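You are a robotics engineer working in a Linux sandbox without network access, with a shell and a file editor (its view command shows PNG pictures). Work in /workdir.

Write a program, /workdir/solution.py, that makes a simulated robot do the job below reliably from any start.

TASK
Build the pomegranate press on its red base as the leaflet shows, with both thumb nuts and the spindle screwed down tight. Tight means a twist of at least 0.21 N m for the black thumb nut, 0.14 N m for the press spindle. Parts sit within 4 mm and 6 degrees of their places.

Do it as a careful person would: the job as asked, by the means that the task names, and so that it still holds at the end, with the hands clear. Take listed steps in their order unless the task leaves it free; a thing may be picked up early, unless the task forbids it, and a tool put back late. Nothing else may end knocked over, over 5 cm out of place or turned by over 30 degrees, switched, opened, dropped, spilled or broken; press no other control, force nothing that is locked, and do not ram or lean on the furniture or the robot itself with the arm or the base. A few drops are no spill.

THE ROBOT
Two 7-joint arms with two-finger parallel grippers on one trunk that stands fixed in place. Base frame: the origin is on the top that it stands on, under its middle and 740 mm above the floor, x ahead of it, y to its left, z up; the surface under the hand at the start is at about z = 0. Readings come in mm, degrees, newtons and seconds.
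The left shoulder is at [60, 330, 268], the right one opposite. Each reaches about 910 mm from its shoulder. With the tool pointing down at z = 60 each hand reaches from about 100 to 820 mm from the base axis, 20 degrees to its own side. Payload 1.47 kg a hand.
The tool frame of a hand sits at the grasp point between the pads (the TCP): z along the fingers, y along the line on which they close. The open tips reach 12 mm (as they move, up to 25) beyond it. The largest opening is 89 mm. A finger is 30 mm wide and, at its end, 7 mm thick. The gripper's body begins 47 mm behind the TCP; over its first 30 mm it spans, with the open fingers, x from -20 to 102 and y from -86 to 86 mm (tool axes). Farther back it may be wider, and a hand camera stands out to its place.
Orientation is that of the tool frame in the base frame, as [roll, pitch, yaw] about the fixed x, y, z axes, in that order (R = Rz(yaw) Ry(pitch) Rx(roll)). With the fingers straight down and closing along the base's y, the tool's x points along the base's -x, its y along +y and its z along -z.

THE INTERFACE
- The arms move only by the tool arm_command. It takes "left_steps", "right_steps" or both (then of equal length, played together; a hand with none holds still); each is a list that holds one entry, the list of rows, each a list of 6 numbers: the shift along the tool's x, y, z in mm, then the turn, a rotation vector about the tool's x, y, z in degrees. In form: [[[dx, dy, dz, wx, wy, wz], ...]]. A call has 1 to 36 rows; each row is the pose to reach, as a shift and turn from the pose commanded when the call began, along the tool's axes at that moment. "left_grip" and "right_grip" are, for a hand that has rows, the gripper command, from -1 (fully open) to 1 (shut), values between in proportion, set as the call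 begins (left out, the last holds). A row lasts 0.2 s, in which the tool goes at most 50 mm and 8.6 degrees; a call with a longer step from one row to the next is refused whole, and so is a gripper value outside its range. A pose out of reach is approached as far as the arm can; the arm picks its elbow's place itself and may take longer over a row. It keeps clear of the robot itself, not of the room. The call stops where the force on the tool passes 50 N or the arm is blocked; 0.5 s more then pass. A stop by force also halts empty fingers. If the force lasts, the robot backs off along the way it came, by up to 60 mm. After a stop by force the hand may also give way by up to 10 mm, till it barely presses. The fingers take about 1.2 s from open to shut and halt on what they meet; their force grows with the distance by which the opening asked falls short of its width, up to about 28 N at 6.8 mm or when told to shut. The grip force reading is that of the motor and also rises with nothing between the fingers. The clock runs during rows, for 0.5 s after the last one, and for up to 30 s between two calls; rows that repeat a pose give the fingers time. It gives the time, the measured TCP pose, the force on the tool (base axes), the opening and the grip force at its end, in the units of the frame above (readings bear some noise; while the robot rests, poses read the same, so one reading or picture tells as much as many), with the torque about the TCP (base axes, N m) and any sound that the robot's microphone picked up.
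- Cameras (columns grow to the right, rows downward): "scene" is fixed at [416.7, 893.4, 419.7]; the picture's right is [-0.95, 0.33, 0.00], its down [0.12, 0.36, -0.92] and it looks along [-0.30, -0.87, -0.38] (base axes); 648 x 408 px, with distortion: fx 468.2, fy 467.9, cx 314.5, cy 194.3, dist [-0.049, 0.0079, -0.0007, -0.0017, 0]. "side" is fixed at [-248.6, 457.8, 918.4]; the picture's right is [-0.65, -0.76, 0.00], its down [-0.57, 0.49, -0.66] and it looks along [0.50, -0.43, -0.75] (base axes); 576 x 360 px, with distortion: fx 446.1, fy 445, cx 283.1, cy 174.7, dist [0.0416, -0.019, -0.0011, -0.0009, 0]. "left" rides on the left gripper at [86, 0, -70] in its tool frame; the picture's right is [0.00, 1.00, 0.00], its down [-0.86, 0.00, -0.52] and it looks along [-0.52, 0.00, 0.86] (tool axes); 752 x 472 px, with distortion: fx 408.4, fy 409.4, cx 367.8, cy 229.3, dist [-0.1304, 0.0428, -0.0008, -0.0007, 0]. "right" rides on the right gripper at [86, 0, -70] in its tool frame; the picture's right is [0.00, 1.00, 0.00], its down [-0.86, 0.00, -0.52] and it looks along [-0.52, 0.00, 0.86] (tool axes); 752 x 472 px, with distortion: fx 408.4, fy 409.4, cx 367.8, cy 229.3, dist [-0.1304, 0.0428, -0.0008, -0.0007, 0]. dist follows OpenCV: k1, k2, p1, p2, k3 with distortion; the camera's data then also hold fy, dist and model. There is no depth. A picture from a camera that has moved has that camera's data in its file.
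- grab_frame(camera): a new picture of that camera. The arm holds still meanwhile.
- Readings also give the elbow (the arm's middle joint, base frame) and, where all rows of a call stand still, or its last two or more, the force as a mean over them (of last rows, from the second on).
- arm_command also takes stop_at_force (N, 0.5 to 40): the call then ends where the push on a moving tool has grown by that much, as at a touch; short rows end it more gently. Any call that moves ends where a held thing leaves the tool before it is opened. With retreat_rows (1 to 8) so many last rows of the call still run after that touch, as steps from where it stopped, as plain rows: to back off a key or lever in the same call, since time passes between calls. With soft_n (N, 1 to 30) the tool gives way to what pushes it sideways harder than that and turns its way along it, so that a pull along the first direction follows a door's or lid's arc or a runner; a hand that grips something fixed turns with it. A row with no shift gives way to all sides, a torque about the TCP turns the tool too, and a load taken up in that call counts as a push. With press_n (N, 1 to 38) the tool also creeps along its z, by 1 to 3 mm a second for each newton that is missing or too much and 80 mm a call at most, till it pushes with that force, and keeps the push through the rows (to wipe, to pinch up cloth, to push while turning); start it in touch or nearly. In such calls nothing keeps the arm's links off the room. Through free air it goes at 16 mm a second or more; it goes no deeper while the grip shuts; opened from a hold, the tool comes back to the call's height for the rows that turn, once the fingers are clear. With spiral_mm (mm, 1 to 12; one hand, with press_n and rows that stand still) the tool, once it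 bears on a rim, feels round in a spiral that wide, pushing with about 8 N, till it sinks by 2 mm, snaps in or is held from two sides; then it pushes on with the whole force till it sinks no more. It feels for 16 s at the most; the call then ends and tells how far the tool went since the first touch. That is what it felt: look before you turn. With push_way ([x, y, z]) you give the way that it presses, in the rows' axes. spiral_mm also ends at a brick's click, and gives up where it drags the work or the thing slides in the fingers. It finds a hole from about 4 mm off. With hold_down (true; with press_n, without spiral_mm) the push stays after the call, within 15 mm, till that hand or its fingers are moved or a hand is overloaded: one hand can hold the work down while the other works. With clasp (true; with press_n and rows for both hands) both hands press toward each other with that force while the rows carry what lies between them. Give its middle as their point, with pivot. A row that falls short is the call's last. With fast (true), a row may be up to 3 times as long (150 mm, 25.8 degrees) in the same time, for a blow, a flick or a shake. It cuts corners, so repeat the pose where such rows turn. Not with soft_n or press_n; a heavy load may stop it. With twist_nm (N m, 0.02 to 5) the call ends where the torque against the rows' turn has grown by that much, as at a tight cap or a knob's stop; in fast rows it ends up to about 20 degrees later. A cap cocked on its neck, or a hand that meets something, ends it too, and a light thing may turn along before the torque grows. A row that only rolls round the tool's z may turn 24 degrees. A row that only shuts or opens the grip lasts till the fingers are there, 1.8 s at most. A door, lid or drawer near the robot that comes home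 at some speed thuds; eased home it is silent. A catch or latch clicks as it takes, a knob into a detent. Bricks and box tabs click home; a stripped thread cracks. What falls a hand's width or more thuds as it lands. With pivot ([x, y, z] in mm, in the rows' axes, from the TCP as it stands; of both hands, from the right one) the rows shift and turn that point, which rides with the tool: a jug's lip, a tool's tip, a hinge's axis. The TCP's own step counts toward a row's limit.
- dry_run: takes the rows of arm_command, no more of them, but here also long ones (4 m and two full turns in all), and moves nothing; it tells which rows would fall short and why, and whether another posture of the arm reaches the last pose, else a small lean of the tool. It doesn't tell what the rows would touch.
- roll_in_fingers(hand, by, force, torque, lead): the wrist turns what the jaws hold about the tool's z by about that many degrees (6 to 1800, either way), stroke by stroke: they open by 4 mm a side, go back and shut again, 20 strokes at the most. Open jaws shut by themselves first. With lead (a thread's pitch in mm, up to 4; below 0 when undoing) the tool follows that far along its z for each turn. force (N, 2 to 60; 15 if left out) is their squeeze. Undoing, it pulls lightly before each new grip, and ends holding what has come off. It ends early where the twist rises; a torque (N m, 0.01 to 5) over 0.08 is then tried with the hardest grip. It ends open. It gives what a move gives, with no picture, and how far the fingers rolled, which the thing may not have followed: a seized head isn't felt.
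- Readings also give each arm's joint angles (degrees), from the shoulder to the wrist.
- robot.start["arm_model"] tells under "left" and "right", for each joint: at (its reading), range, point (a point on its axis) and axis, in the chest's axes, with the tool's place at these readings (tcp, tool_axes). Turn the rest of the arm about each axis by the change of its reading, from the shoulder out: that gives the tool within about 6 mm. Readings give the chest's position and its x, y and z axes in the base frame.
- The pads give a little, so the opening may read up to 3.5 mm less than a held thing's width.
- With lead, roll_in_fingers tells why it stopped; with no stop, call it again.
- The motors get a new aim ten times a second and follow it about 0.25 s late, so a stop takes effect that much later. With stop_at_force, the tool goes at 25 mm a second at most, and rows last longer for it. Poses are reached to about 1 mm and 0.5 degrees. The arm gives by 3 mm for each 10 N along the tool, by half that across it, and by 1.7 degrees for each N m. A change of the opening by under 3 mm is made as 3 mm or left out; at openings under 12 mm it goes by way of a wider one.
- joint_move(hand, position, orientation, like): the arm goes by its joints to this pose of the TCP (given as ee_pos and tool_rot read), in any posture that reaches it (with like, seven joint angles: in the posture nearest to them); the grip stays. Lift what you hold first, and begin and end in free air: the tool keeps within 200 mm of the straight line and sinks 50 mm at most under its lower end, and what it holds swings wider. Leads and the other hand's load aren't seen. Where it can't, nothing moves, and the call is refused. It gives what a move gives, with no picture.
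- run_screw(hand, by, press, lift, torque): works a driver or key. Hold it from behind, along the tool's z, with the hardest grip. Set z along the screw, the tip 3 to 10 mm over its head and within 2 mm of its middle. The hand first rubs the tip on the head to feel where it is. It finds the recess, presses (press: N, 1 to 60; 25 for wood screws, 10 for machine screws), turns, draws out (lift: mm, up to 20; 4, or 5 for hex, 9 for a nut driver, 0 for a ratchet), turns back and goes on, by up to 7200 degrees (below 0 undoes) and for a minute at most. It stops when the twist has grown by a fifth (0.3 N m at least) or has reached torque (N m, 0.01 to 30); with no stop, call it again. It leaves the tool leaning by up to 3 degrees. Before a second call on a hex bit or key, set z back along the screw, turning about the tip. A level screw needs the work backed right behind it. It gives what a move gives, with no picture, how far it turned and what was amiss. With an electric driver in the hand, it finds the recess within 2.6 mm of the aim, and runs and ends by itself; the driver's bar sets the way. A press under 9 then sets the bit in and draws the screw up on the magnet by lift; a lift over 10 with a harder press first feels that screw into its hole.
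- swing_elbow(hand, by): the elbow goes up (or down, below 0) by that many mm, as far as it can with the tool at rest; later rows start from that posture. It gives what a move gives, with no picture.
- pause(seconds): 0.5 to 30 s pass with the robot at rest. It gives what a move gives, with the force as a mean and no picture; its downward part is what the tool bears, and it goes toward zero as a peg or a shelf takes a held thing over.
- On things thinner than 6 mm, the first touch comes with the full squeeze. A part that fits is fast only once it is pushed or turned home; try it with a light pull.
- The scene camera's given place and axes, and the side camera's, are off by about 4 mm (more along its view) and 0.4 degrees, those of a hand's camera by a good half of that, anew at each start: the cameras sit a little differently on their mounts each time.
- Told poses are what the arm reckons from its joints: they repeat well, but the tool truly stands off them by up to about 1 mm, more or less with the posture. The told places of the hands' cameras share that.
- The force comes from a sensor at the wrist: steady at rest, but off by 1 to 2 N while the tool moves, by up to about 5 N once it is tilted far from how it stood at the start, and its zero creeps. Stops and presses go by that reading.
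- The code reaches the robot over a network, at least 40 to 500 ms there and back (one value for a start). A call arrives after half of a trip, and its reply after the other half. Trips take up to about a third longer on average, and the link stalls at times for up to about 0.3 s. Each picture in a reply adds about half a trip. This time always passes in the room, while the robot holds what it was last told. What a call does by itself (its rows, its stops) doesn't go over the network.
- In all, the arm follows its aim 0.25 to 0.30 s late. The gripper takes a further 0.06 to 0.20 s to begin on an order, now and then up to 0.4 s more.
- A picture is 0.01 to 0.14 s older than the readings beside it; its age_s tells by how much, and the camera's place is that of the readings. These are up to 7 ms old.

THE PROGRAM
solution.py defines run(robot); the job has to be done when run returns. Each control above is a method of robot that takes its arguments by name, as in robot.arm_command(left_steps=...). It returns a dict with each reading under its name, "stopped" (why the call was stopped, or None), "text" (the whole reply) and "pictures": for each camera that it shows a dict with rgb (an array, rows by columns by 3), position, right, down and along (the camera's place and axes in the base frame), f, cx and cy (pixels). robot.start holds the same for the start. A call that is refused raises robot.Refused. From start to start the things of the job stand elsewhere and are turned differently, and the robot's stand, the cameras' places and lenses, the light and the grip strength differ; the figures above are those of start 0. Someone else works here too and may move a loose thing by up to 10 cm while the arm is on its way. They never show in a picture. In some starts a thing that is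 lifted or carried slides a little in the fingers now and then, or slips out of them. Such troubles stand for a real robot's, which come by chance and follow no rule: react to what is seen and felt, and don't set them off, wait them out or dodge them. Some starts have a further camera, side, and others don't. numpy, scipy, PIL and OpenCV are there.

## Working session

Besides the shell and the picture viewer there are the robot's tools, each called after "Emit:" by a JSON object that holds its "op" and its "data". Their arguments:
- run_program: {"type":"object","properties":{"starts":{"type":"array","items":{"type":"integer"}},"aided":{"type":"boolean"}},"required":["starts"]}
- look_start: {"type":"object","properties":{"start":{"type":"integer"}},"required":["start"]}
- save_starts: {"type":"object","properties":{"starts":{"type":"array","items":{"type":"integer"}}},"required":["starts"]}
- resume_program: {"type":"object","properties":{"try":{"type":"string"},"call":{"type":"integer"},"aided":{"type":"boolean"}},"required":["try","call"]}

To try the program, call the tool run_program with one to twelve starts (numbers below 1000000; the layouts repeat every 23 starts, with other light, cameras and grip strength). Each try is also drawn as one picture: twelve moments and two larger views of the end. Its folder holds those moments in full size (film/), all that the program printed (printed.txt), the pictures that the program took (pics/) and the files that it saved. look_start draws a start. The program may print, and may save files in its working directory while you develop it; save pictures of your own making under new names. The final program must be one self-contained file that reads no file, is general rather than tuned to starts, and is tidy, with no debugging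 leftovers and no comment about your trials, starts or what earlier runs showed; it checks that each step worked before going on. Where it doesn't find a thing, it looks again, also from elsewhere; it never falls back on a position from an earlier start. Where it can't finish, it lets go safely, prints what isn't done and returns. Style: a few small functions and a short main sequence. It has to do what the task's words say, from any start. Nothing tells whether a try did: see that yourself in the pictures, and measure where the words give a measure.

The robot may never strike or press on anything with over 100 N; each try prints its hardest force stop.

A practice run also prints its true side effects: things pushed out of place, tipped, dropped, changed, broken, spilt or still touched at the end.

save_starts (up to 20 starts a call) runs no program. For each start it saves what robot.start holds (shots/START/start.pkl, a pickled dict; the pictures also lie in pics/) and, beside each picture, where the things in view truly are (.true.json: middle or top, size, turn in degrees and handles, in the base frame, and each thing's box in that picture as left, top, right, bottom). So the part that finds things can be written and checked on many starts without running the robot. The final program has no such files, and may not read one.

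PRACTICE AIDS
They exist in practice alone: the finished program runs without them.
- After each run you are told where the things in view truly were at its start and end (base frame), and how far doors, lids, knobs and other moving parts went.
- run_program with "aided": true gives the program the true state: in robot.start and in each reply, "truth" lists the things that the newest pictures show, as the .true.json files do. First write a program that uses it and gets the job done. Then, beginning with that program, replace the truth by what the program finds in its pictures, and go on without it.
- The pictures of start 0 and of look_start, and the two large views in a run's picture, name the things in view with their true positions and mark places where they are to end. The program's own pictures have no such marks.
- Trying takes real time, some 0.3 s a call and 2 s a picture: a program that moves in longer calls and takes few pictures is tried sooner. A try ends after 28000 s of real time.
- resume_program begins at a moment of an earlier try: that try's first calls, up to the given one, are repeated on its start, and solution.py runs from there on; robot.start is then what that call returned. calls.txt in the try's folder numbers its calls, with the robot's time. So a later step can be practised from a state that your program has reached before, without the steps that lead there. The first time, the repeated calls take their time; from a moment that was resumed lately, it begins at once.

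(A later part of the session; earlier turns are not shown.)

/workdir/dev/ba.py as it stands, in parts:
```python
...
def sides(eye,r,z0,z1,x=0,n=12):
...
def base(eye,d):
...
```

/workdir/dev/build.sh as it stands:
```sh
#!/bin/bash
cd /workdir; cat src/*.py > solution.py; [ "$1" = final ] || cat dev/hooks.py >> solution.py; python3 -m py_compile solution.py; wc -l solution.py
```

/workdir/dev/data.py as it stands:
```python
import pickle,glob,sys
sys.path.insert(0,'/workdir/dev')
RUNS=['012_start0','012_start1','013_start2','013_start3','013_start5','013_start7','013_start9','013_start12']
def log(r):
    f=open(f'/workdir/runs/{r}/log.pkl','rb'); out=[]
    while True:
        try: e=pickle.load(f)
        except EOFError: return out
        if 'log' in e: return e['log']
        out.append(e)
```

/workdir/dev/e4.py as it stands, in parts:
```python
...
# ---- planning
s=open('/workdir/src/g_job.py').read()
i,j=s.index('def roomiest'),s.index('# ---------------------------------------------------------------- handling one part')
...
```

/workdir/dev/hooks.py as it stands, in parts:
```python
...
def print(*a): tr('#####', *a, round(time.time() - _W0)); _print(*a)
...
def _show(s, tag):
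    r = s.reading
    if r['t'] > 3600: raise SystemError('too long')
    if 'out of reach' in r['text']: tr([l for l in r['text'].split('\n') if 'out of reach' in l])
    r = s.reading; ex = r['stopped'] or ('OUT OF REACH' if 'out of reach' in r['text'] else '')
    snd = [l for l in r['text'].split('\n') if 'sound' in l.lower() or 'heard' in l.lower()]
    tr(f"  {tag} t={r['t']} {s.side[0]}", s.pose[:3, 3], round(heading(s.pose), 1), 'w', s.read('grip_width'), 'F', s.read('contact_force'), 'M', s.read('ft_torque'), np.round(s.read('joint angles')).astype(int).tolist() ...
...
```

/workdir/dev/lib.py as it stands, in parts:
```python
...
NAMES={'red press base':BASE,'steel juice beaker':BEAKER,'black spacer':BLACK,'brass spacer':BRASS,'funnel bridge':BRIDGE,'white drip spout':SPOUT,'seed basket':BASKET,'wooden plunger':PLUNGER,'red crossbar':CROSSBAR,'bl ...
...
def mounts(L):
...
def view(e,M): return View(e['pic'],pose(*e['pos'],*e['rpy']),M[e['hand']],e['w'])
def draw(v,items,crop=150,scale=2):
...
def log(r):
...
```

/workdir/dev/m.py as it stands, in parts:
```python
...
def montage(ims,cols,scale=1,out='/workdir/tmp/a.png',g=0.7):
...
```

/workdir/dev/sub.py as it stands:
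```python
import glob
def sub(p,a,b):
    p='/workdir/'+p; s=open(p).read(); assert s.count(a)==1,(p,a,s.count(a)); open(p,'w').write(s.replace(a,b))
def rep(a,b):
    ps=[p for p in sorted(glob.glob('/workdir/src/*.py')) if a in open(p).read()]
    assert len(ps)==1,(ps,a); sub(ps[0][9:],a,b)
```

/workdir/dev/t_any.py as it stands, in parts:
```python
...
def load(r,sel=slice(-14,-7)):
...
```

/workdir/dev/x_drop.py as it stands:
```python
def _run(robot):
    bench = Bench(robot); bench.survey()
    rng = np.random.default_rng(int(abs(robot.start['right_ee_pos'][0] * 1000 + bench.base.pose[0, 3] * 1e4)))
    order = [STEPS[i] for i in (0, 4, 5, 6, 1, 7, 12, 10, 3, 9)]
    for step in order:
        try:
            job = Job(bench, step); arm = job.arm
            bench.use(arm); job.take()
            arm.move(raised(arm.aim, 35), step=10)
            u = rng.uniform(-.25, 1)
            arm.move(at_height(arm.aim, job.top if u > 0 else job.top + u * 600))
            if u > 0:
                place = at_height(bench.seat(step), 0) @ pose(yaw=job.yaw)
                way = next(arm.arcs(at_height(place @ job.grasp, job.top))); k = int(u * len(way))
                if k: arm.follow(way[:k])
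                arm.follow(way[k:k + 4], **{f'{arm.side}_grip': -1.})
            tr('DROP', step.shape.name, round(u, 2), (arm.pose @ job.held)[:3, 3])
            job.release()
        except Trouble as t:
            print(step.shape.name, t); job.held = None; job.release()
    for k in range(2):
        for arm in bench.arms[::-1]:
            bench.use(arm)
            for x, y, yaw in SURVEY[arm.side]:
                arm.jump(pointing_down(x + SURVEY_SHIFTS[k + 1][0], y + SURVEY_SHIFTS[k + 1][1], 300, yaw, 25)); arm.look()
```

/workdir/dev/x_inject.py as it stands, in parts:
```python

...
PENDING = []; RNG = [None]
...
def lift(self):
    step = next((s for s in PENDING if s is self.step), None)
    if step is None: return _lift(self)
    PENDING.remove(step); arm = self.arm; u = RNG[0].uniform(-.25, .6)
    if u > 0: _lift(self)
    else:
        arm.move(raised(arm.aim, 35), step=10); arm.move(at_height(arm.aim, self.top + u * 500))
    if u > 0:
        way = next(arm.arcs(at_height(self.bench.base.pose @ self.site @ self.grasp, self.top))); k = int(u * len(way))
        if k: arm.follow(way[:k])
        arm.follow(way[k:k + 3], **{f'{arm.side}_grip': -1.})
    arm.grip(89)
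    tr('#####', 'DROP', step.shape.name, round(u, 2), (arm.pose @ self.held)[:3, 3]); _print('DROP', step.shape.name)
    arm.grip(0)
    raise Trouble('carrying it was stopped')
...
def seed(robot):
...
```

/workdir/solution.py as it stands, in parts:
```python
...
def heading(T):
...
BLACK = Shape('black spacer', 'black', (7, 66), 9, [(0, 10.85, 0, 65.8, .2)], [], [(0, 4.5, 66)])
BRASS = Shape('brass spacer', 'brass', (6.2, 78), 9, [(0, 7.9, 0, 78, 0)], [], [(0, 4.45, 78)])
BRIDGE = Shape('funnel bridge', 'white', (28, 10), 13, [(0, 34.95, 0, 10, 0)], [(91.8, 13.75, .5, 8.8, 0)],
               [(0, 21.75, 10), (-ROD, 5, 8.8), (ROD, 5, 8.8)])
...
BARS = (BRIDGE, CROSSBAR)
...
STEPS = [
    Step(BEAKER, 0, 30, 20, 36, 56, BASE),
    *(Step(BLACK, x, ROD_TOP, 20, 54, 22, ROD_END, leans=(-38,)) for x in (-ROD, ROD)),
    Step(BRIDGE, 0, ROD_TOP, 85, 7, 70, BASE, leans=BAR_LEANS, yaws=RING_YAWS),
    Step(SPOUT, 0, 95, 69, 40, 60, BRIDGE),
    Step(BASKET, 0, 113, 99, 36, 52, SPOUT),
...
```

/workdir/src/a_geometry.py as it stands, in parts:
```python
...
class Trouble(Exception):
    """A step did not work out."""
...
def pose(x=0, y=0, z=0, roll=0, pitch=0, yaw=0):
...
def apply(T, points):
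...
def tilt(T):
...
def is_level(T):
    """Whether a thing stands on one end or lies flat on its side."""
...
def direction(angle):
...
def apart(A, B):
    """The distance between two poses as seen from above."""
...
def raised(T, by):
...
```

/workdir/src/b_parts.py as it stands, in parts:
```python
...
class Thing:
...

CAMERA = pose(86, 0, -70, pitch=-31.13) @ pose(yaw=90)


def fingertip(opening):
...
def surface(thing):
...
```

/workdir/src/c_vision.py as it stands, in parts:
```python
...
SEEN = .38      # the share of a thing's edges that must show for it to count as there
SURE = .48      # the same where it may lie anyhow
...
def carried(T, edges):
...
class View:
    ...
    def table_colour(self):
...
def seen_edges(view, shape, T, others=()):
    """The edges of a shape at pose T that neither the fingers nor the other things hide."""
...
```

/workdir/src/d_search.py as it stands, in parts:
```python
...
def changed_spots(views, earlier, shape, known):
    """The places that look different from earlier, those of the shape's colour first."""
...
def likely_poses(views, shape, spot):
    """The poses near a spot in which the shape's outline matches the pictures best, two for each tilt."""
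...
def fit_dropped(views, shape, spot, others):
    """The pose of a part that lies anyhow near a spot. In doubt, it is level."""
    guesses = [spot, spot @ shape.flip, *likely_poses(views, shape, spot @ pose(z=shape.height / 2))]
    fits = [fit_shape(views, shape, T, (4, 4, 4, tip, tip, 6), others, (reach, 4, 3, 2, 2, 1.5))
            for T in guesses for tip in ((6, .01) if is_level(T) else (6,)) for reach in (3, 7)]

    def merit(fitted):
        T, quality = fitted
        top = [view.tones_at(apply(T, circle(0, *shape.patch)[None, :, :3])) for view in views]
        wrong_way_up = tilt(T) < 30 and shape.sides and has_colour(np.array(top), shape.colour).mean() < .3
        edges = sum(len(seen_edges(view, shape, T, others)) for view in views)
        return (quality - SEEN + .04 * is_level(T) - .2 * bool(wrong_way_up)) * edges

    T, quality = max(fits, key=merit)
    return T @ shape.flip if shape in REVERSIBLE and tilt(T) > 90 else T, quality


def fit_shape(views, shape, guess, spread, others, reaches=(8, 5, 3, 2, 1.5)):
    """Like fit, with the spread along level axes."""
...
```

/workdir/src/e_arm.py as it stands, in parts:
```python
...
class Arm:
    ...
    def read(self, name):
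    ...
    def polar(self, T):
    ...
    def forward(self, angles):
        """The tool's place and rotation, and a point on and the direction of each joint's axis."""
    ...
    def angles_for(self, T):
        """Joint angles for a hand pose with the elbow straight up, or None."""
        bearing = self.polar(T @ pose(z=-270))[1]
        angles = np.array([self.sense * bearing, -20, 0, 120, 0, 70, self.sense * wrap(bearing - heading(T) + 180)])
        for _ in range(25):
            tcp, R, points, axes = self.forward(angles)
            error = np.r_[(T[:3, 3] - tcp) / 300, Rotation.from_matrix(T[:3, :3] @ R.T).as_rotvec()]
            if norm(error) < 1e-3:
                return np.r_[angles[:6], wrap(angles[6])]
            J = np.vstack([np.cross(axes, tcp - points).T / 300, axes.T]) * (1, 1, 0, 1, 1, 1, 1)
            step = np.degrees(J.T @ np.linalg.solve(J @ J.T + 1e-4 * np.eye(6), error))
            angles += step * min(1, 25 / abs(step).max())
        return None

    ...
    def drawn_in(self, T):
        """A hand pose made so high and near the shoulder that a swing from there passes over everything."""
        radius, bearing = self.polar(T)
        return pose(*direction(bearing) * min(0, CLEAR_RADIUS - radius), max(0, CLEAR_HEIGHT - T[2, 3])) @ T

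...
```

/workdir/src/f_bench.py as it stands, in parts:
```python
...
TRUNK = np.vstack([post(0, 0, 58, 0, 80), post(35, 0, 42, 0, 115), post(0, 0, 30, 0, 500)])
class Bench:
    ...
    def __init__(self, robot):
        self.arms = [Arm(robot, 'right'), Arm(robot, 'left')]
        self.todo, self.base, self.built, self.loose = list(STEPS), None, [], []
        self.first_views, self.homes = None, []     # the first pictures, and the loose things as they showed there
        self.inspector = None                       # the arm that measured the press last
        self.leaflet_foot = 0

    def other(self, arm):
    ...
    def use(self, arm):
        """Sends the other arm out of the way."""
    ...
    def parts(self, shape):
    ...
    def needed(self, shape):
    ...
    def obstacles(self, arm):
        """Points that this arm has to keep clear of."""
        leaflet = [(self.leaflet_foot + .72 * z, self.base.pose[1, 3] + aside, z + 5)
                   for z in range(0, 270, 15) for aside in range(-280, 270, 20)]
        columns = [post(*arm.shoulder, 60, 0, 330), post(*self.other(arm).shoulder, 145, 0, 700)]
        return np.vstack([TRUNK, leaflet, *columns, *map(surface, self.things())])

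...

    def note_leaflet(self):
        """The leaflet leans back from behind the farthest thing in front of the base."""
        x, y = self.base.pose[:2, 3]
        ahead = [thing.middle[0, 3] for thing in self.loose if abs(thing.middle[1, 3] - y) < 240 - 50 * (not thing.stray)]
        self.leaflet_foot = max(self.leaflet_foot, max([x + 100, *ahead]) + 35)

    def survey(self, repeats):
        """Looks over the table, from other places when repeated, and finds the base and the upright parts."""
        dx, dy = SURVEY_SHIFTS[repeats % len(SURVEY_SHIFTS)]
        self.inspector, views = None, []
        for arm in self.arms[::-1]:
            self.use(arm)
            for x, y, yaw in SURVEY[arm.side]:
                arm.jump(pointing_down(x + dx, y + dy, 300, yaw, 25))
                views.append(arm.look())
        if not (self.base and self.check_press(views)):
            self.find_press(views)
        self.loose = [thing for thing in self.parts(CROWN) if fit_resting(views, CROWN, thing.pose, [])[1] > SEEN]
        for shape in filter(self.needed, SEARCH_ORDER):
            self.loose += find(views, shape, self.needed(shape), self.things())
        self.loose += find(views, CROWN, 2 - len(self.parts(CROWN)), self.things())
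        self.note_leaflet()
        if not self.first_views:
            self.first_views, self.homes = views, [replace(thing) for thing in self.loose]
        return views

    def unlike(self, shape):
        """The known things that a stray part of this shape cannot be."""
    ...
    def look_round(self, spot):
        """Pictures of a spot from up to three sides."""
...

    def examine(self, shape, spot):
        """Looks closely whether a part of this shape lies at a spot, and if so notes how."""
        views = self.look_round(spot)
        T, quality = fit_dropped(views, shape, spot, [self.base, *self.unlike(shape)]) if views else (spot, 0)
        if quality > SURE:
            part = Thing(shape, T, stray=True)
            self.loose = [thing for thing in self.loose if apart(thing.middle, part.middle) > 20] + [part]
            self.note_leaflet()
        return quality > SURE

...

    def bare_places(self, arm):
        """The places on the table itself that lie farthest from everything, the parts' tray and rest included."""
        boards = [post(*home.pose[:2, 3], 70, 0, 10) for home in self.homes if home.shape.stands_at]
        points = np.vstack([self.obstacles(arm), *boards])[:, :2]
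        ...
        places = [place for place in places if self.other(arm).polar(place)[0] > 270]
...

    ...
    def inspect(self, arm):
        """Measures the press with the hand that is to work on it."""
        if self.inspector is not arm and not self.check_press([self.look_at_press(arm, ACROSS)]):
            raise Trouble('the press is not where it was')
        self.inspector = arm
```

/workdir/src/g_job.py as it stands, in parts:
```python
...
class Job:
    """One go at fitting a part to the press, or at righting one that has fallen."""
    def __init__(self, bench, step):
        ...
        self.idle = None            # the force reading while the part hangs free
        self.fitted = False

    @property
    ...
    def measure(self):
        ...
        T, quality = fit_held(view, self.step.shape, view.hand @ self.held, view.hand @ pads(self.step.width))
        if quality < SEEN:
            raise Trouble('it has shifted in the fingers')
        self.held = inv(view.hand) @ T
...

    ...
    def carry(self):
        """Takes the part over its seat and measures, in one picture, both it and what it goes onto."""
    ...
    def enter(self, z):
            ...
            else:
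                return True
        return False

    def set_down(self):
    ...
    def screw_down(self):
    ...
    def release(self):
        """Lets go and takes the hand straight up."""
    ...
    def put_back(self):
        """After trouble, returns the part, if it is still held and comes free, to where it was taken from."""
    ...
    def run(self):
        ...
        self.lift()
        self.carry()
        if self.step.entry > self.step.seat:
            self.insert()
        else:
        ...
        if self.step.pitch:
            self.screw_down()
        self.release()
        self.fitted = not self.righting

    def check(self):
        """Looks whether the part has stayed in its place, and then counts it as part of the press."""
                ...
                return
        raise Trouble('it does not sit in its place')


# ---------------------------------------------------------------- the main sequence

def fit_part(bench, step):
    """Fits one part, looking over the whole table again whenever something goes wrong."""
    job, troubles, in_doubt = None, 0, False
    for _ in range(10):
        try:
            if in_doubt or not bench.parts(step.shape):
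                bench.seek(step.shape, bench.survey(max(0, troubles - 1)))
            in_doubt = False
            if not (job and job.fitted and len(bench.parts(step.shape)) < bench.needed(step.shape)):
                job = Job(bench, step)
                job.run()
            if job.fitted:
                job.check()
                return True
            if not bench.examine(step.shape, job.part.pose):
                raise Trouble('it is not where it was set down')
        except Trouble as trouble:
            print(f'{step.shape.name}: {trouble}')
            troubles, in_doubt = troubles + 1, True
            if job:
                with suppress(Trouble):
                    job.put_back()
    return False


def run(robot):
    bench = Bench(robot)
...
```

```bash
cd /workdir; grep -B9 'in the way of the hand' runs/026_start9/trace.txt | cut -c1-230; echo; grep -B7 'it is not where it was' runs/026_start5/trace.txt | cut -c1-230|head -20; cd dev; python - <<'EOF'
from lib import *
import glob
for s,side,q in ((5,'left',[29, 26, -12, 80, -10, 120, -48]),(9,'right',[14, 20, 2, 82, 21, 108, -142])):
    class Rb: start=pickle.load(open(f'/workdir/shots/{s}/start.pkl','rb'))
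    a=Arm(Rb,side); tcp,R,pts,ax=a.forward(np.array(q,float)); print(tcp,R[:,2],pts[3:], tcp+R@(110,0,-85))
EOF
```

```text
  jump<take t=1188.8 l [ 431.6 -138.8  289.8] -23.1 w 88.9 F [0.2, 0.1, 0.2] M [-0.01, 0.04, 0.02] [59, 11, 2, 101, -36, 57, -129] 
  grip<take t=1190.4 l [ 431.3 -139.2  290.2] -23.1 w 37.7 F [0.1, 0.0, -0.1] M [-0.01, 0.02, 0.02] [59, 11, 2, 101, -36, 57, -129] 
  take<run t=1198.5 l [ 430.4 -139.1  101.4] -23.1 w 37.7 F [0.3, -0.1, 0.1] M [0.02, 0.06, 0.03] [61, 26, -3, 111, -50, 36, -110] 
  look 113 take<run [ 430.5 -139.1  101.8]
    fit take<run black spacer q=0.86 [ 475.  -152.    10.5] yaw 156.8 tilt 90.0 moved [-0.1 -0.9  0.4] [ 0.1 -0.  -0. ] true-> [ 0.2  1.  -0.5] tilt 90 yaw 67.0
  take<run t=1201.9 l [ 430.9 -140.4   63.5] -23.2 w 37.7 F [-0.5, -1.4, 1.8] M [-0.01, 0.01, 0.01] [62, 30, -5, 110, -53, 33, -105] 
  look 114 take<run [ 430.6 -140.1   63. ]
    fit take<run black spacer q=0.88 [ 474.8 -151.7   10.5] yaw 156.9 tilt 90.0 moved [-0.2  0.3  0. ] [-0. -0.  0.] true-> [ 0.4  0.8 -0.5] tilt 90 yaw 67.0
  take<run t=1204.3 l [ 430.1 -139.3   57.9] -23.1 w 37.7 F [-0.1, 0.3, 0.0] M [-0.04, 0.01, 0.0] [62, 31, -5, 110, -54, 33, -104] stopped in row 1 (left hand): the force on the tool changed by as much as was asked; the commanded 
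##### black spacer: something is in the way of the hand 1509
--
  joints jump<look_at_press t=1316.8 r [240.6 116.1 299.6] 2.1 w 88.4 F [0.1, 0.3, -0.6] M [-0.04, 0.02, 0.03] [64, 3, 0, 101, 7, 80, -119] 
  look 125 look_at_press<inspect [240.9 116.  299.7]
    fit check_press<inspect base q=0.83 [241.2 116.4   0. ] yaw -87.9 tilt 0.0 moved [ 0.2  0.4 -0. ] [ 0.  -0.   0.1] true-> [-0.2  0.6  1.5] tilt 0 yaw -88.0
  joints jump<take t=1323.0 r [ 430.9 -132.6  290. ] 157.1 w 88.4 F [-0.1, 0.7, -0.6] M [-0.1, -0.09, -0.04] [41, -24, 2, 139, -44, 56, 90] 
  grip<take t=1324.5 r [ 431.  -132.4  290. ] 157.1 w 38.0 F [-0.1, 0.4, -0.5] M [-0.06, -0.07, -0.02] [41, -24, 2, 139, -44, 56, 90] 
  take<run t=1332.8 r [ 431.2 -132.5  100.6] 157.0 w 38.0 F [0.0, 0.4, -0.1] M [-0.05, -0.04, -0.01] [34, -1, 5, 148, -73, 36, 125] 
  look 126 take<run [ 431.1 -132.5  100.6]
    fit take<run black spacer q=0.94 [ 475.2 -151.1   10.3] yaw 157.0 tilt 90.0 moved [0.  0.3 0.2] [ 0.1 -0.  -0. ] true-> [ 0.1  0.2 -0.3] tilt 90 yaw 67.0
  take<run t=1336.6 r [ 431.3 -131.7   64. ] 157.0 w 38.0 F [0.0, 0.1, -0.5] M [-0.04, -0.06, 0.0] [34, 6, 5, 146, -82, 36, 135] stopped in row 2 (right hand): the force on the tool changed by as much as was asked; the commanded p
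##### black spacer: something is in the way of the hand 1688

  grip<take t=252.1 r [331.6 176.5 290.2] 174.6 w 46.4 F [0.0, 0.3, -0.4] M [-0.05, 0.01, 0.01] [61, 20, 1, 82, 0, 79, 67] 
  take<run t=261.1 r [331.6 176.2  85.2] 174.6 w 46.4 F [-0.2, 0.3, 0.0] M [-0.06, -0.03, 0.0] [60, 29, 2, 102, -1, 49, 68] 
  look 23 take<run [331.6 176.4  85.6]
    fit take<run thumb nut q=0.40 [312.3 179.3  12.8] yaw -6.5 tilt 90.0 moved [-2.3  1.5  0.5] [ 1. -0. -0.] true-> [ 2.1 -1.3  2.2] tilt 90 yaw -96.0
  take<run t=265.0 r [329.2 177.2  55.6] 173.6 w 46.4 F [-0.3, 0.1, 0.0] M [-0.03, -0.03, 0.01] [60, 32, 2, 103, -1, 45, 69] 
  look 24 take<run [329.2 177.2  55.5]
    fit take<run thumb nut q=0.37 [312.2 179.5  13.4] yaw -7.2 tilt 90.0 moved [-0.1  0.2  0.6] [ 0.7 -0.  -0. ] true-> [ 2.2 -1.4  1.6] tilt 90 yaw -96.0
##### thumb nut: it is not where it was 390
--
    fit take<run thumb nut q=0.55 [233.3 -83.7  15.3] yaw 18.1 tilt 89.8 moved [1.6 0.4 0.6] [ 0.1 -0.5 -0. ] true-> [-0.6 -0.9 -0.3] tilt 90 yaw -71.0
  take<run t=906.8 r [258.4 -76.4  58.6] -162.6 w 45.6 F [1.0, 0.5, 0.0] M [-0.08, 0.1, 0.01] [45, 18, -4, 127, 17, 73, 13] 
  look 76 take<run [258.4 -76.4  58.9]
    fit take<run thumb nut q=0.46 [234.1 -83.9  15.3] yaw 19.9 tilt 89.8 moved [ 0.8 -0.2 -0. ] [-0.5  1.8  0. ] true-> [-1.3 -0.9 -0.3] tilt 90 yaw -71.0
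  take<run t=910.6 r [259.1 -75.4  30.3] -161.0 w 45.6 F [1.1, 0.4, -0.1] M [-0.07, 0.11, 0.0] [45, 22, -3, 126, 17, 70, 12] 
  look 77 take<run [259.1 -75.6  30.4]
    fit take<run thumb nut q=0.37 [234.1 -84.5  15. ] yaw 22.1 tilt 89.8 moved [ 0.  -0.6 -0.2] [-0.6  2.1  0. ] true-> [-1.2 -0.6 -0.1] tilt 90 yaw -71.0
##### thumb nut: it is not where it was 1125
--
==  juice beaker right grasp yaw 110 lean 30 goal yaw 160
  joints jump<take t=1403.9 r [ 156.6 -227.   289.9] -70.2 w 88.3 F [0.8, 0.1, -1.4] M [-0.15, 0.03, -0.1] [76, -50, 1, 147, -16, 109, -35] 
[455.97 245.48 273.44] [-0.61  0.42 -0.67] [[218.11 254.85 508.85]
 [551.84 146.84 491.94]
 [551.84 146.84 491.94]
 [547.12 182.08 373.99]] [532.03 130.1  258.39]
[ 464.59 -119.12  296.24] [-0.56  0.2  -0.8 ] [[ 204.82 -292.09  525.39]
 [ 542.58 -196.04  530.08]
 [ 542.58 -196.04  530.08]
 [ 549.03 -149.61  416.16]] [ 430.35 -104.91  430.22]
```

```bash
cd /workdir; cat dev/t_pic.py; cat dev/lib.py; cd dev; python t_pic.py 4 026_start5:23,24,76,77
```

```text
from lib import *
ims=[]
for a in sys.argv[2:]:
    r,ks=a.split(':'); L=log(r)
    for k in ks.split(','):
        im=np.ascontiguousarray(L[int(k)]['pic']['rgb'][...,::-1]); cv2.putText(im,f'{r} {k} {L[int(k)]["tag"]}',(10,25),0,.7,(255,255,0),2); ims.append(im)
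    del L
montage(ims,2 if len(ims)<7 else 3,float(sys.argv[1]))
import sys,glob,pickle,os; sys.path.insert(0,'/workdir/dev')
for f in sorted(glob.glob('/workdir/src/*.py')): exec(compile(open(f).read(),f,'exec'))
from data import *
from m import montage
np.set_printoptions(precision=2,suppress=True,linewidth=200)
NAMES={'red press base':BASE,'steel juice beaker':BEAKER,'black spacer':BLACK,'brass spacer':BRASS,'funnel bridge':BRIDGE,'white drip spout':SPOUT,'seed basket':BASKET,'wooden plunger':PLUNGER,'red crossbar':CROSSBAR,'black thumb nut':NUT,'press spindle':SPINDLE,'steel mill crown':CROWN}
def tpose(t): return pose(*t['centre'][:2],t['foot_top_z'][0],yaw=t['yaw'])
def mounts(L):
    return {h:[camera_mount(e['pic'],e['w']) for e in L if e['hand']==h and e['w']>85][0] if 0 else camera_mount(*[(e['pic'],e['w']) for e in L if e['hand']==h][0]) for h in('left','right')}
def view(e,M): return View(e['pic'],pose(*e['pos'],*e['rpy']),M[e['hand']],e['w'])
def draw(v,items,crop=150,scale=2):
    im=cv2.resize(np.ascontiguousarray(v.lens['rgb'][...,::-1]),None,fx=scale,fy=scale,interpolation=cv2.INTER_CUBIC); U=[]
    for E in items:
        if not len(E): continue
        u=(v.pixels(E[:,:3])+.5)*scale-.5; U.append(u)
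        for a in u: cv2.circle(im,(int(round(a[0])),int(round(a[1]))),1,(0,255,0),-1)
    if crop and U:
        u=np.vstack(U); c=((u.min(0)+u.max(0))/2).astype(int); k=crop*scale; im=np.pad(im,((k,k),(k,k),(0,0)))[c[1]:c[1]+2*k,c[0]:c[0]+2*k]
    return im
_log=log
def log(r):
    L=_log(r)
    if r[:3] not in('012','013'): return L
    for h in('left','right'):
        E=[e for e in L if e['hand']==h]; C=[pose(*e['pos'],*e['rpy'])@CAMERA for e in E]
        R=[np.array([e['pic'][k] for k in('right','down','along')]).T for e in E]
        d=np.median([e['pic']['position']-c[:3,3] for e,c in zip(E,C)],0)
        w=Rotation.from_rotvec(np.median([Rotation.from_matrix(r_@c[:3,:3].T).as_rotvec() for r_,c in zip(R,C)],0))
        for e,r_ in zip(E,R):
            T=np.eye(4); T[:3,:3]=(w.inv()*Rotation.from_matrix(r_)).as_matrix(); T[:3,3]=e['pic']['position']-d; T=T@inv(CAMERA)
            e['pos']=T[:3,3]; e['rpy']=Rotation.from_matrix(T[:3,:3]).as_euler('xyz',degrees=True)
    return L
```

View /workdir/tmp/a.png

```text
read_image /workdir/tmp/a.png failed: ret.returncode=1, ret.stderr=b'convert: the picture is 6016x3776 pixels; each side may be at most 4096\n'
```

```bash
cd /workdir/dev; cat > t_fit.py <<'EOF'
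from lib import *
# crops of logged fits: t_fit.py CROP SCALE RUN:i,j
ims=[]; crop,scale=int(sys.argv[1]),int(sys.argv[2]); S={s.name:s for s in NAMES.values()}
for a in sys.argv[3:]:
    r,ks=a.split(':'); L=log(r); M=mounts(L)
    for k in map(int,ks.split(',')):
        e=L[k]; v=view(e,M); n,T,g,q=next(f for x in L[k:] for f in x['fits'])
        E=carried(T,seen_edges(v,S[n],T)); im=draw(v,[E],crop,scale); raw=draw(v,[E[[0,0]]*0+np.r_[E[:,:3].mean(0),1,0,0]],crop,scale)
        cv2.putText(im,f'{k} q={q:.2f}',(5,20),0,.6,(255,255,0),2); ims+= [raw,im]
montage(ims,4,1)
EOF
python t_fit.py 65 3 026_start5:23,24,76,77
```

```text
(no output)
```

View /workdir/tmp/a.png

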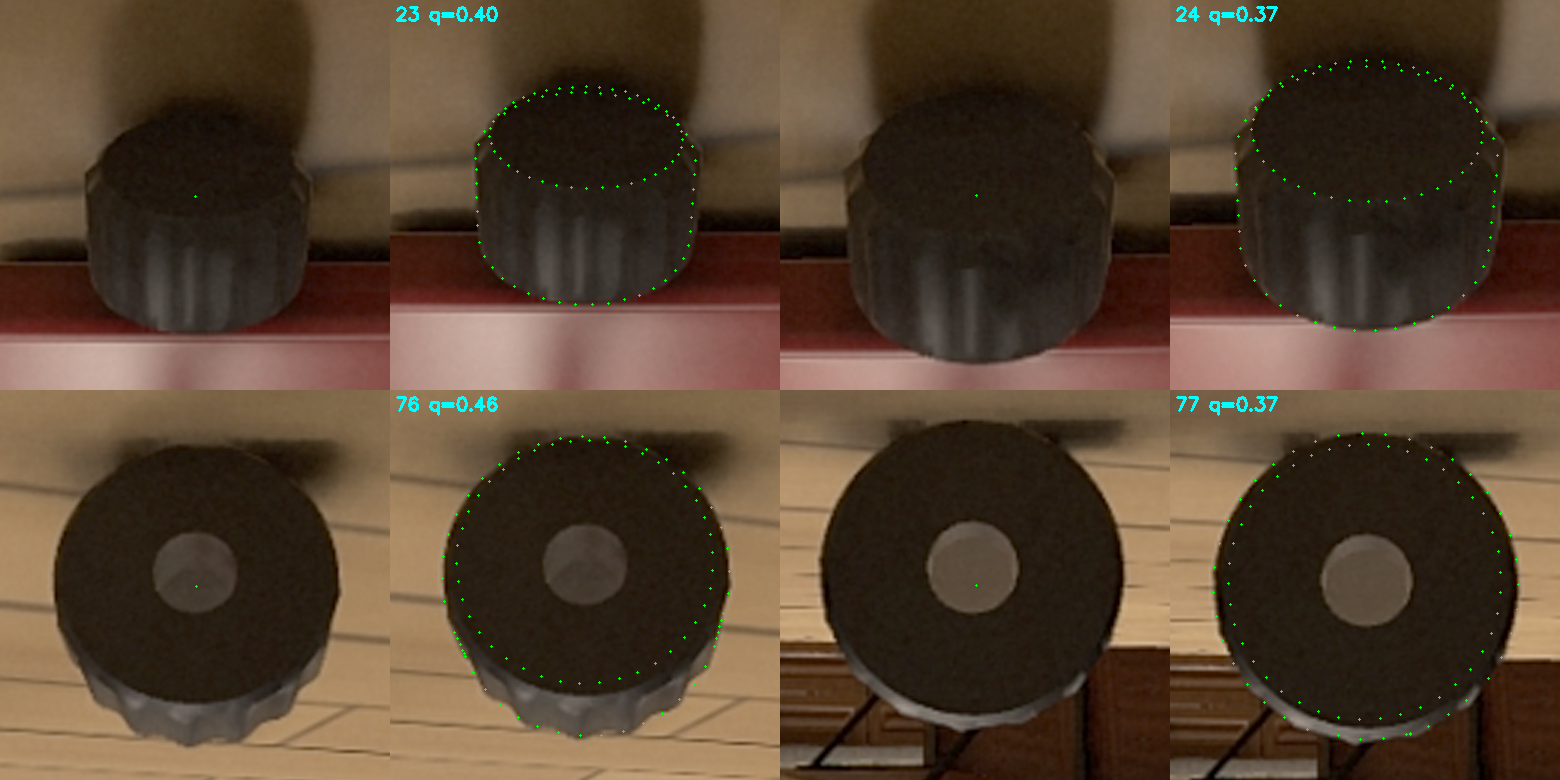

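```bash
cd /workdir; grep -B7 -A12 'brass spacer q=0.52' runs/026_start9/trace.txt | grep -E 'look|fit' | cut -c1-200;  grep -B7 'brass spacer q=0.48' runs/026_start5/trace.txt | grep -E 'look|fit|joints' | cut -c1-200
```

```text
    fit find<survey spindle q=0.57 [ 266.5 -326.1   11.2] yaw -90.5 tilt 0.0 moved [ 0.3 -1.1 -0.8] [ 0.  -0.   3.2] true-> [-0.5  0.1  1.4] tilt 0 yaw -90.0
  joints jump<look_round t=1704.5 r [ 329.5 -339.5  300.2] 29.6 w 88.9 F [0.1, 0.8, -0.3] M [-0.1, -0.01, 0.03] [-4, -42, 1, 140, 1, 81, 147] 
  look 165 look_round<examine [ 329.7 -339.5  300.1]
  joints jump<look_round t=1708.8 r [ 450.6 -340.3  299.9] 149.9 w 88.9 F [0.2, 1.2, -0.4] M [-0.16, 0.0, 0.03] [0, -17, -1, 123, 0, 75, 29] 
  look 166 look_round<examine [ 450.5 -339.6  300.2]
  joints jump<look_round t=1712.8 r [ 390.4 -234.6  300. ] -89.9 w 88.9 F [0.3, 0.9, -0.1] M [-0.11, 0.01, 0.03] [17, -26, 0, 130, 0, 76, -74] 
  look 167 look_round<examine [ 390.5 -234.7  300. ]
    fit examine<<genexpr> brass spacer q=0.52 [ 382.8 -274.8    4. ] yaw -79.7 tilt 89.9 moved [-7.2 30.2  4. ] [ 61.5  73.7 -61.6] true-> [ 2.2 -2.8 11.9] tilt 90 yaw -169.0
  joints jump<look_at_press t=1745.8 r [239.9 116.8 299.8] 2.4 w 88.9 F [0.2, 0.8, -0.3] M [-0.12, 0.01, 0.04] [58, 4, 7, 100, 7, 80, -119] 
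  look 168 look_at_press<inspect [240.7 117.2 300.1]
    fit check_press<inspect base q=0.82 [241.  116.6  -0. ] yaw -87.9 tilt 0.0 moved [ 0.3  0.2 -0. ] [-0.  -0.  -0.1] true-> [-0.   0.4  1.5] tilt 0 yaw -88.0
  look 169 take<run [ 390.6 -319.1   94.4]
    fit take<run brass spacer q=0.35 [ 383.8 -277.4    4.3] yaw -78.4 tilt 89.9 moved [ 0.9 -2.6  0.2] [-1.3  0.   0. ] true-> [ 0.4 -0.4 11.6] tilt 90 yaw -169.0
    fit find<survey spindle q=0.53 [ 279.  -346.2   10.8] yaw -87.6 tilt 0.0 moved [ 0.3  0.1 -1.2] [ 0.   0.  -1.1] true-> [-1.  -0.8  1.8] tilt 0 yaw -88.0
  joints jump<look_round t=2386.0 r [ 340.5 -204.5  299.9] -0.1 w 88.8 F [1.1, -0.1, -1.2] M [-0.01, 0.09, -0.05] [24, -34, 0, 136, 0, 78, -156] 
  look 207 look_round<examine [ 340.6 -204.5  299.9]
  joints jump<look_round t=2392.6 r [ 470.9 -239.7  299.9] 150.0 w 88.8 F [0.9, -0.2, -1.3] M [0.01, 0.06, -0.04] [10, -11, 2, 117, 0, 74, 42] 
  look 208 look_round<examine [ 470.8 -239.6  299.9]
  joints jump<look_round t=2397.5 r [ 410.5 -134.6  300.3] -90.0 w 88.8 F [1.0, -0.4, -1.3] M [0.03, 0.07, -0.05] [27, -15, 2, 121, 0, 74, -61] 
  look 209 look_round<examine [ 410.7 -134.8  300.1]
    fit examine<<genexpr> brass spacer q=0.48 [ 376.9 -234.5    9.8] yaw 40.3 tilt 90.0 moved [-33.1 -29.5   9.8] [-31.6  85.9  31.6] true-> [-1.6  0.2  6.2] tilt 90 yaw 132.0
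```

```bash
cd /workdir/dev; python t_fit.py 65 3 026_start9:165,166,167,169 026_start5:207,208
```

```text
(no output)
```

View /workdir/tmp/a.png

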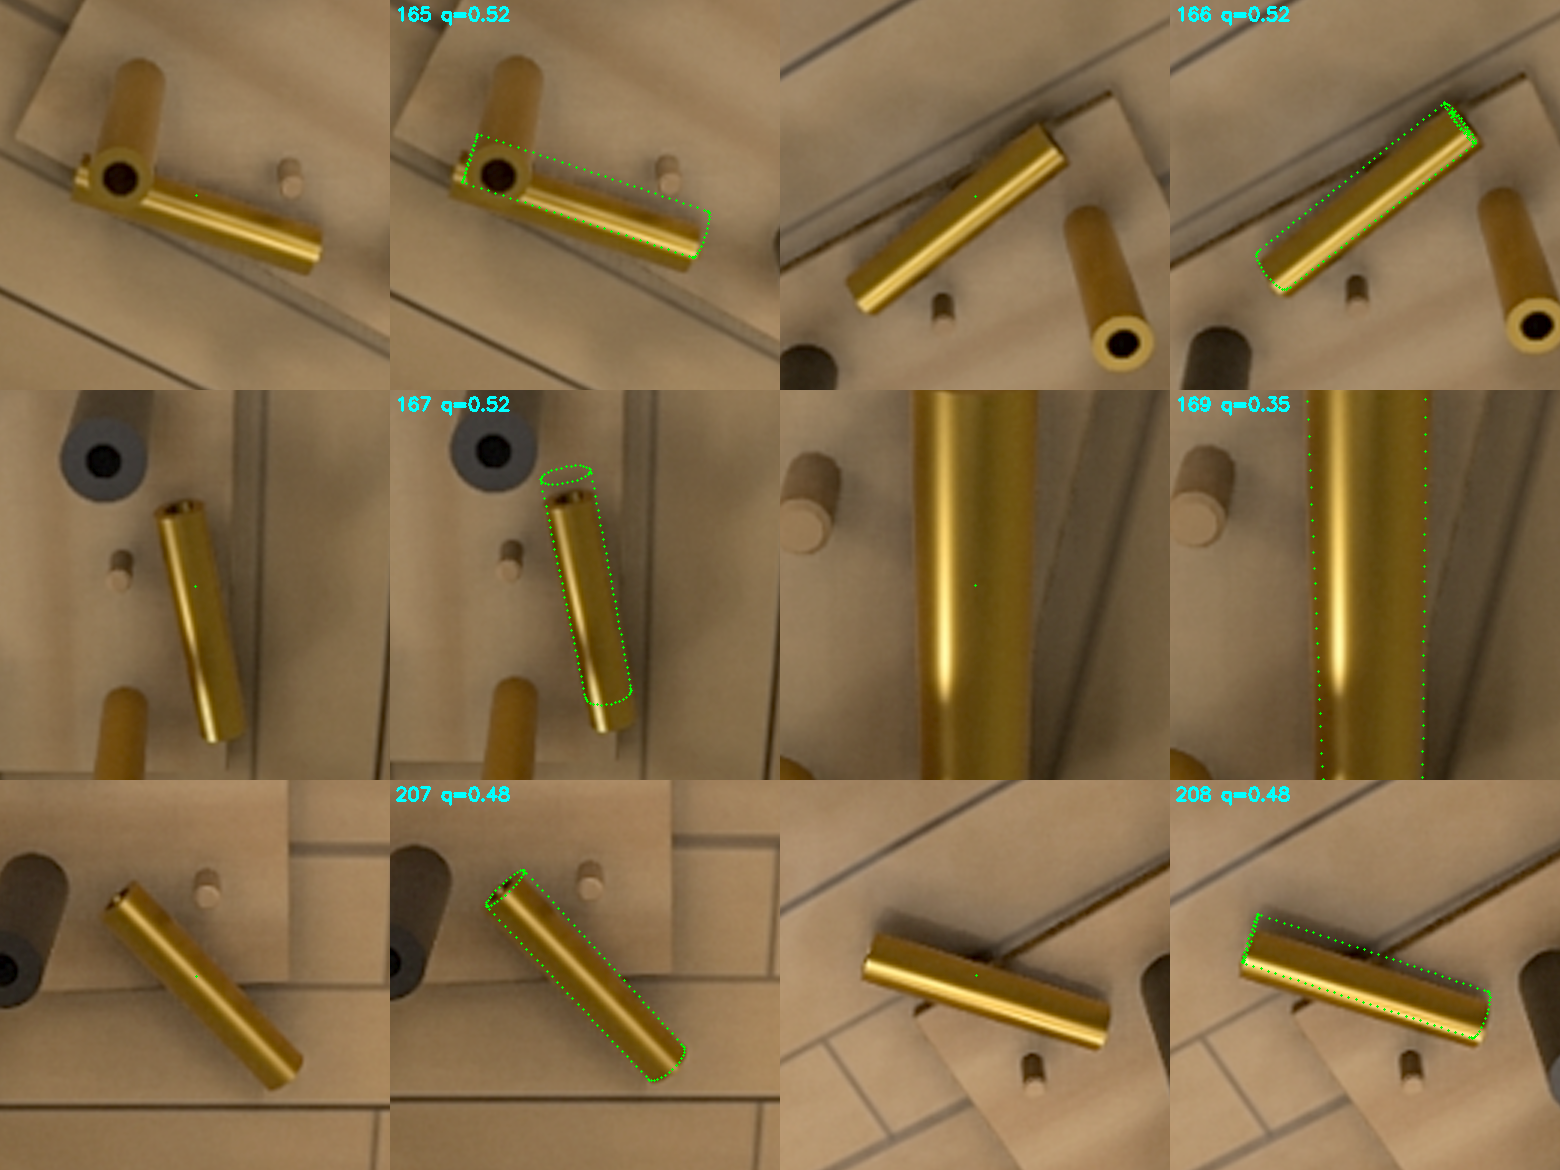

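```bash
cd /workdir; cat > tmp/e1.py <<'EOF'
from sub import sub, rep
rep('''    guesses = [spot, spot @ shape.flip, *likely_poses(views, shape, spot @ pose(z=shape.height / 2))]
    fits = [fit_shape(views, shape, T, (4, 4, 4, tip, tip, 6), others, (reach, 4, 3, 2, 2, 1.5))
            for T in guesses for tip in ((6, .01) if is_level(T) else (6,)) for reach in (3, 7)]

''','''    def fits(guesses):
        return [fit_shape(views, shape, T, (4, 4, 4, tip, tip, 6), others, (reach, 4, 3, 2, 2, 1.5))
                for T in guesses for tip in ((6, .01) if is_level(T) else (6,)) for reach in (3, 7)]

''')
rep('''        edges = sum(len(seen_edges(view, shape, T, others)) for view in views)
        return (quality - SEEN + .04 * is_level(T) - .2 * bool(wrong_way_up)) * edges

    T, quality = max(fits, key=merit)
''','''        sunk = apply(T, shape.corners)[:, 2].min() < -4
        edges = sum(len(seen_edges(view, shape, T, others)) for view in views)
        return (quality - SEEN + .04 * is_level(T) - .2 * (wrong_way_up or sunk)) * edges

    best = max(fits([spot, spot @ shape.flip, *likely_poses(views, shape, spot @ pose(z=shape.height / 2))]), key=merit)
    T, quality = max([best, *fits(raised(best[0], up) for up in (-5, 4, 8, 12))], key=merit)
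''')
rep('''        radius, bearing = self.polar(T)
        return pose(*direction(bearing) * min''','''        radius, bearing = max(self.polar(T), self.polar(T @ WRIST))
        return pose(*direction(bearing) * min''')
rep("bearing = self.polar(T @ pose(z=-270))[1]","bearing = self.polar(T @ WRIST)[1]")
rep("CAMERA = pose(86, 0, -70, pitch=-31.13) @ pose(yaw=90)\n","CAMERA = pose(86, 0, -70, pitch=-31.13) @ pose(yaw=90)\nWRIST = pose(z=-270)\n")
rep("        self.leaflet_foot = 0\n","        self.leaflet_foot, self.leaflet_sides = 0, [-280, 260]\n")
rep('''        leaflet = [(self.leaflet_foot + .72 * z, self.base.pose[1, 3] + aside, z + 5)
                   for z in range(0, 270, 15) for aside in range(-280, 270, 20)]
''','''        leaflet = [(self.leaflet_foot + .72 * z, self.base.pose[1, 3] + aside, z + 5)
                   for z in range(0, 270, 15) for aside in np.linspace(*self.leaflet_sides, 28)]
        wall = [(self.leaflet_foot + 190, y, z) for y in range(-600, 700, 50) for z in range(50, 650, 50)]
''')
rep("[TRUNK, leaflet, *columns,","[TRUNK, leaflet, wall, *columns,")
s=open('src/f_bench.py').read()
a=s.index('    def note_leaflet'); b=s.index('    def survey')
s=s[:a]+'''    def note_leaflet(self):
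        """The leaflet leans back from behind the things beyond the base, and ends short of those off to its sides."""
        self.leaflet_foot = max(self.leaflet_foot, self.base.pose[0, 3] + 135)
        for thing in self.loose:
            far, aside = surface(thing)[:, 0].max(), (thing.middle - self.base.pose)[1, 3]
            if abs(aside) < 190:
                self.leaflet_foot = max(self.leaflet_foot, far + (2 if thing.stray else 20))
            elif thing.stray and far > self.leaflet_foot + 20:
                side = int(aside > 0)
                self.leaflet_sides[side] = min(self.leaflet_sides[side], aside - 20 * np.sign(aside), key=abs)

'''+s[b:]
a=s.index('    def examine'); b=s.index('    def bare_places')
s=s[:a]+'''    def examine(self, shape, spots):
        """Looks closely at the spots until a part of this shape shows clearly, and notes how the likeliest one lies."""
        best, part = SURE, None
        for spot in spots:
            views = self.look_round(spot)
            T, quality = fit_dropped(views, shape, spot, [self.base, *self.unlike(shape)]) if views else (spot, 0)
            if quality > best:
                best, part = quality, Thing(shape, T, stray=True)
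            if best > SURE + .1:
                break
        if part:
            self.loose = [thing for thing in self.loose if apart(thing.middle, part.middle) > 20] + [part]
            self.note_leaflet()
        return part

    def seek(self, shape, views):
        """Unless all parts of this shape are where they began, finds one that has strayed, however it lies."""
        moved = [part for part in self.parts(shape)
                 if not any(home.shape is shape and apart(home.pose, part.pose) < 6 for home in self.homes)]
        if len(self.parts(shape)) - len(moved) < self.needed(shape):
            spots = (spot for spot in changed_spots(views, self.first_views, shape, self.unlike(shape))
                     if min(norm(spot[:2, 3]), *(arm.polar(spot)[0] for arm in self.arms)) > 75)
            self.loose = [thing for thing in self.loose if thing not in moved]
            self.examine(shape, [*(part.pose for part in moved), *islice(spots, 3)])

'''+s[b:]
open('src/f_bench.py','w').write(s)
rep('''        """Measures the press with the hand that is to work on it."""
''','''        """Measures the press with the hand that is to work on it."""
        self.use(arm)
''')
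rep('''            if quality < SEEN:
                raise Trouble('it is not where it was')''','''            if quality < SEEN - .1 * (tilt(T) > 10):
                raise Trouble('it is not where it was')''')
rep('''        self.fitted = False
''','''        self.landed = False         # whether it may be sitting in its place
''')
rep('''        self.carry()
        if self.step.entry''','''        self.carry()
        self.landed = not (self.righting or self.step.pitch)
        if self.step.entry''')
rep('''            self.screw_down()
        self.release()
        self.fitted = not self.righting
''','''            self.screw_down()
            self.landed = True
        self.release()
''')
rep('''                return
        raise Trouble('it does not sit in its place')
''','''                return True
        return False
''')
s=open('src/g_job.py').read()
a=s.index('def fit_part'); b=s.index('def run(robot)')
s=s[:a]+'''def fit_part(bench, step):
    """Fits one part, looking over the whole table again whenever something goes wrong."""
    job, troubles, in_doubt = None, 0, False
    for _ in range(16):
        try:
            if in_doubt or not bench.parts(step.shape):
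                views = bench.survey(max(0, troubles - 1))
                if job and job.landed and len(bench.parts(step.shape)) < bench.needed(step.shape) and job.check():
                    return True
                bench.seek(step.shape, views)
            job, in_doubt = Job(bench, step), False
            job.run()
            if job.landed and job.check():
                return True
            if job.landed or not bench.examine(step.shape, [job.part.pose]):
                raise Trouble('it is not where it was set down')
        except Trouble as trouble:
            print(f'{step.shape.name}: {trouble}')
            troubles, in_doubt = troubles + 1, True
            if job:
                with suppress(Trouble):
                    job.put_back()
    return False


'''+s[b:]
open('src/g_job.py','w').write(s)
EOF
PYTHONPATH=dev python tmp/e1.py; cd dev; cat > t_any4.py <<'EOF'
from lib import *
import time
# refit dropped parts from logged look_round views: RUN:first_look:shape
for a in sys.argv[1:]:
    r,k,n=a.split(':'); k=int(k); L=log(r); M=mounts(L); sh=globals()[n]
    e0=next(e for e in L if e['hand']==L[k]['hand']); wood=view(e0,M).table_colour()
    V=[view(e,M) for e in L[k:k+3]]
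    for v in V: v.wood=wood
    _,T,g,q=L[k+2]['fits'][-1]; t0=time.time()
    P,q2=fit_dropped(V,sh,g,[]); c=apply(P,np.array([0,0,sh.height/2]))
    t=min((t for t in L[k+2]['truth'] if NAMES.get(t['name']) is sh),key=lambda t:norm(c-t['centre']))
    print(a,'q %.2f -> %.2f'%(q,q2),np.array(t['centre'])-c,'tilt %.0f'%tilt(P),t['tilt'],'%.0fs'%(time.time()-t0),flush=True)
EOF
python t_any4.py 026_start9:165:BRASS 026_start5:207:BRASS & python t_plan.py 0 5 7 18 20; wait
```

```text
0 [236.  93.] -89 be r30:15 sp r38:10 sp r38:17 br l12:14 sp r0:14 ba r0:15 pl l15:8 sp r0:17 sp r0:18 cr l6:16 nu l0:8 nu l0:11 sp r0:20
026_start9:165:BRASS q 0.52 -> 0.68 [0.4  0.21 0.02] tilt 90 90 17s
5 [244. 113.] -95 be r30:15 sp r38:17 sp r38:17 br l12:13 sp r0:14 ba r0:20 pl l15:8 sp r0:17 sp r0:18 cr l18:15(20) nu l0:13 nu r0:12 sp r0:21
7 [256.  90.] -101 be r30:15 sp r38:17 sp r38:17 br l6:15 sp r0:14 ba l15:17 pl l15:9 sp r0:17 sp r0:18 cr l12:15(20) nu l0:13 nu l0:11 sp r6:19
026_start5:207:BRASS q 0.48 -> 0.53 [0.66 0.14 0.04] tilt 90 90 16s
18 [270. 128.] -93 be r30:15 sp r38:17 sp r38:17 br l6:16 sp r0:14 ba r0:19 pl l15:8 sp r0:17 sp r0:18 cr l18:7(36) nu l6:3 nu r0:4 sp r6:20
20 [232. 113.] -91 be r30:15 sp r38:5 sp r38:13 br l6:3 sp l0:15 ba l0:11 pl l15:9 sp r0:17 sp r0:18 cr l0:7(-36) nu l0:12 nu r0:8 sp r0:21
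```

```bash
cd /workdir; cat > tmp/e1.py <<'EOF'
from sub import sub, rep
rep('''            self.loose = [thing for thing in self.loose if thing not in moved]
            self.examine(shape, [*(part.pose for part in moved), *islice(spots, 3)])
''','''            if not self.examine(shape, [*(part.pose for part in moved), *islice(spots, 3)]):
                self.loose = [thing for thing in self.loose if thing not in moved]
''')
sub('dev/hooks.py',"r['t'] > 3600","r['t'] > 3800")
import pickle
plan={7:(3,12),18:(4,9),20:(5,12),1:(6,10),3:(3,8),4:(4,12),6:(5,9),8:(6,11),10:(2,12),11:(3,9),12:(4,7),13:(5,6)}
D={tuple(pickle.load(open(f'shots/{s}/start.pkl','rb'))['right_ee_pos']):v for s,v in plan.items()}
assert len(D)==12
open('dev/x_full.py','w').write(f'''
_run0 = _run
def _run(robot):
    seed(robot); D = {D}
    PENDING.extend(STEPS[i] for i in D[min(D, key=lambda p: norm(np.subtract(p, robot.start['right_ee_pos'])))])
    _run0(robot)
''')
EOF
PYTHONPATH=dev python tmp/e1.py; cat dev/x_full.py; sed -i 's/    step = next((s for s in PENDING if s is self.step), None)/    step = next((s for s in PENDING if s is self.step), None)/' dev/x_inject.py; cat src/*.py dev/hooks.py dev/x_inject.py dev/x_full.py > solution.py; python -c "import solution"; python -m pyflakes solution.py 2>&1 | head; rm -rf src_026; cp -r src src_026; df -h /workdir | tail -1; du -sh runs
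```

```text
_run0 = _run
def _run(robot):
    seed(robot); D = {(433.9, -329.7, 326.6): (3, 12), (462.2, -18.1, 353.4): (4, 9), (462.7, 7.1, 339.7): (5, 12), (386.4, -65.4, 282.7): (6, 10), (388.4, 51.2, 354.3): (3, 8), (460.9, -36.0, 249.6): (4, 12), (383.1, -75.8, 294.7): (5, 9), (384.8, -74.4, 338.4): (6, 11), (461.8, -32.1, 312.2): (2, 12), (455.6, -79.0, 269.5): (3, 9), (462.8, -16.3, 259.5): (4, 7), (462.8, 12.8, 275.4): (5, 6)}
    PENDING.extend(STEPS[i] for i in D[min(D, key=lambda p: norm(np.subtract(p, robot.start['right_ee_pos'])))])
    _run0(robot)
python3.13: No module named pyflakes
/dev/vda        252G   16G   67G  19% /
14G	runs
```

```bash
cd /workdir; cat > tmp/e1.py <<'EOF'
from sub import sub, rep
rep('''            if quality < SEEN:
                raise Trouble('the press is not where it was')
            self.place = pose(*T[:2, 3], yaw=heading(self.place) + heading(T) - heading(guess))
''','''            if quality > SEEN:
                self.place = pose(*T[:2, 3], yaw=heading(self.place) + heading(T) - heading(guess))
            elif not self.righting:
                raise Trouble('the press is not where it was')
''')
rep("REVERSIBLE = (BLACK, BRASS, BRIDGE)","REVERSIBLE = (BLACK, BRASS, *BARS)")
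EOF
PYTHONPATH=dev python tmp/e1.py; cat src/*.py dev/hooks.py dev/x_inject.py dev/x_full.py > solution.py; python -c "import solution"; rm -rf src_026; cp -r src src_027
```

```text
(no output)
```

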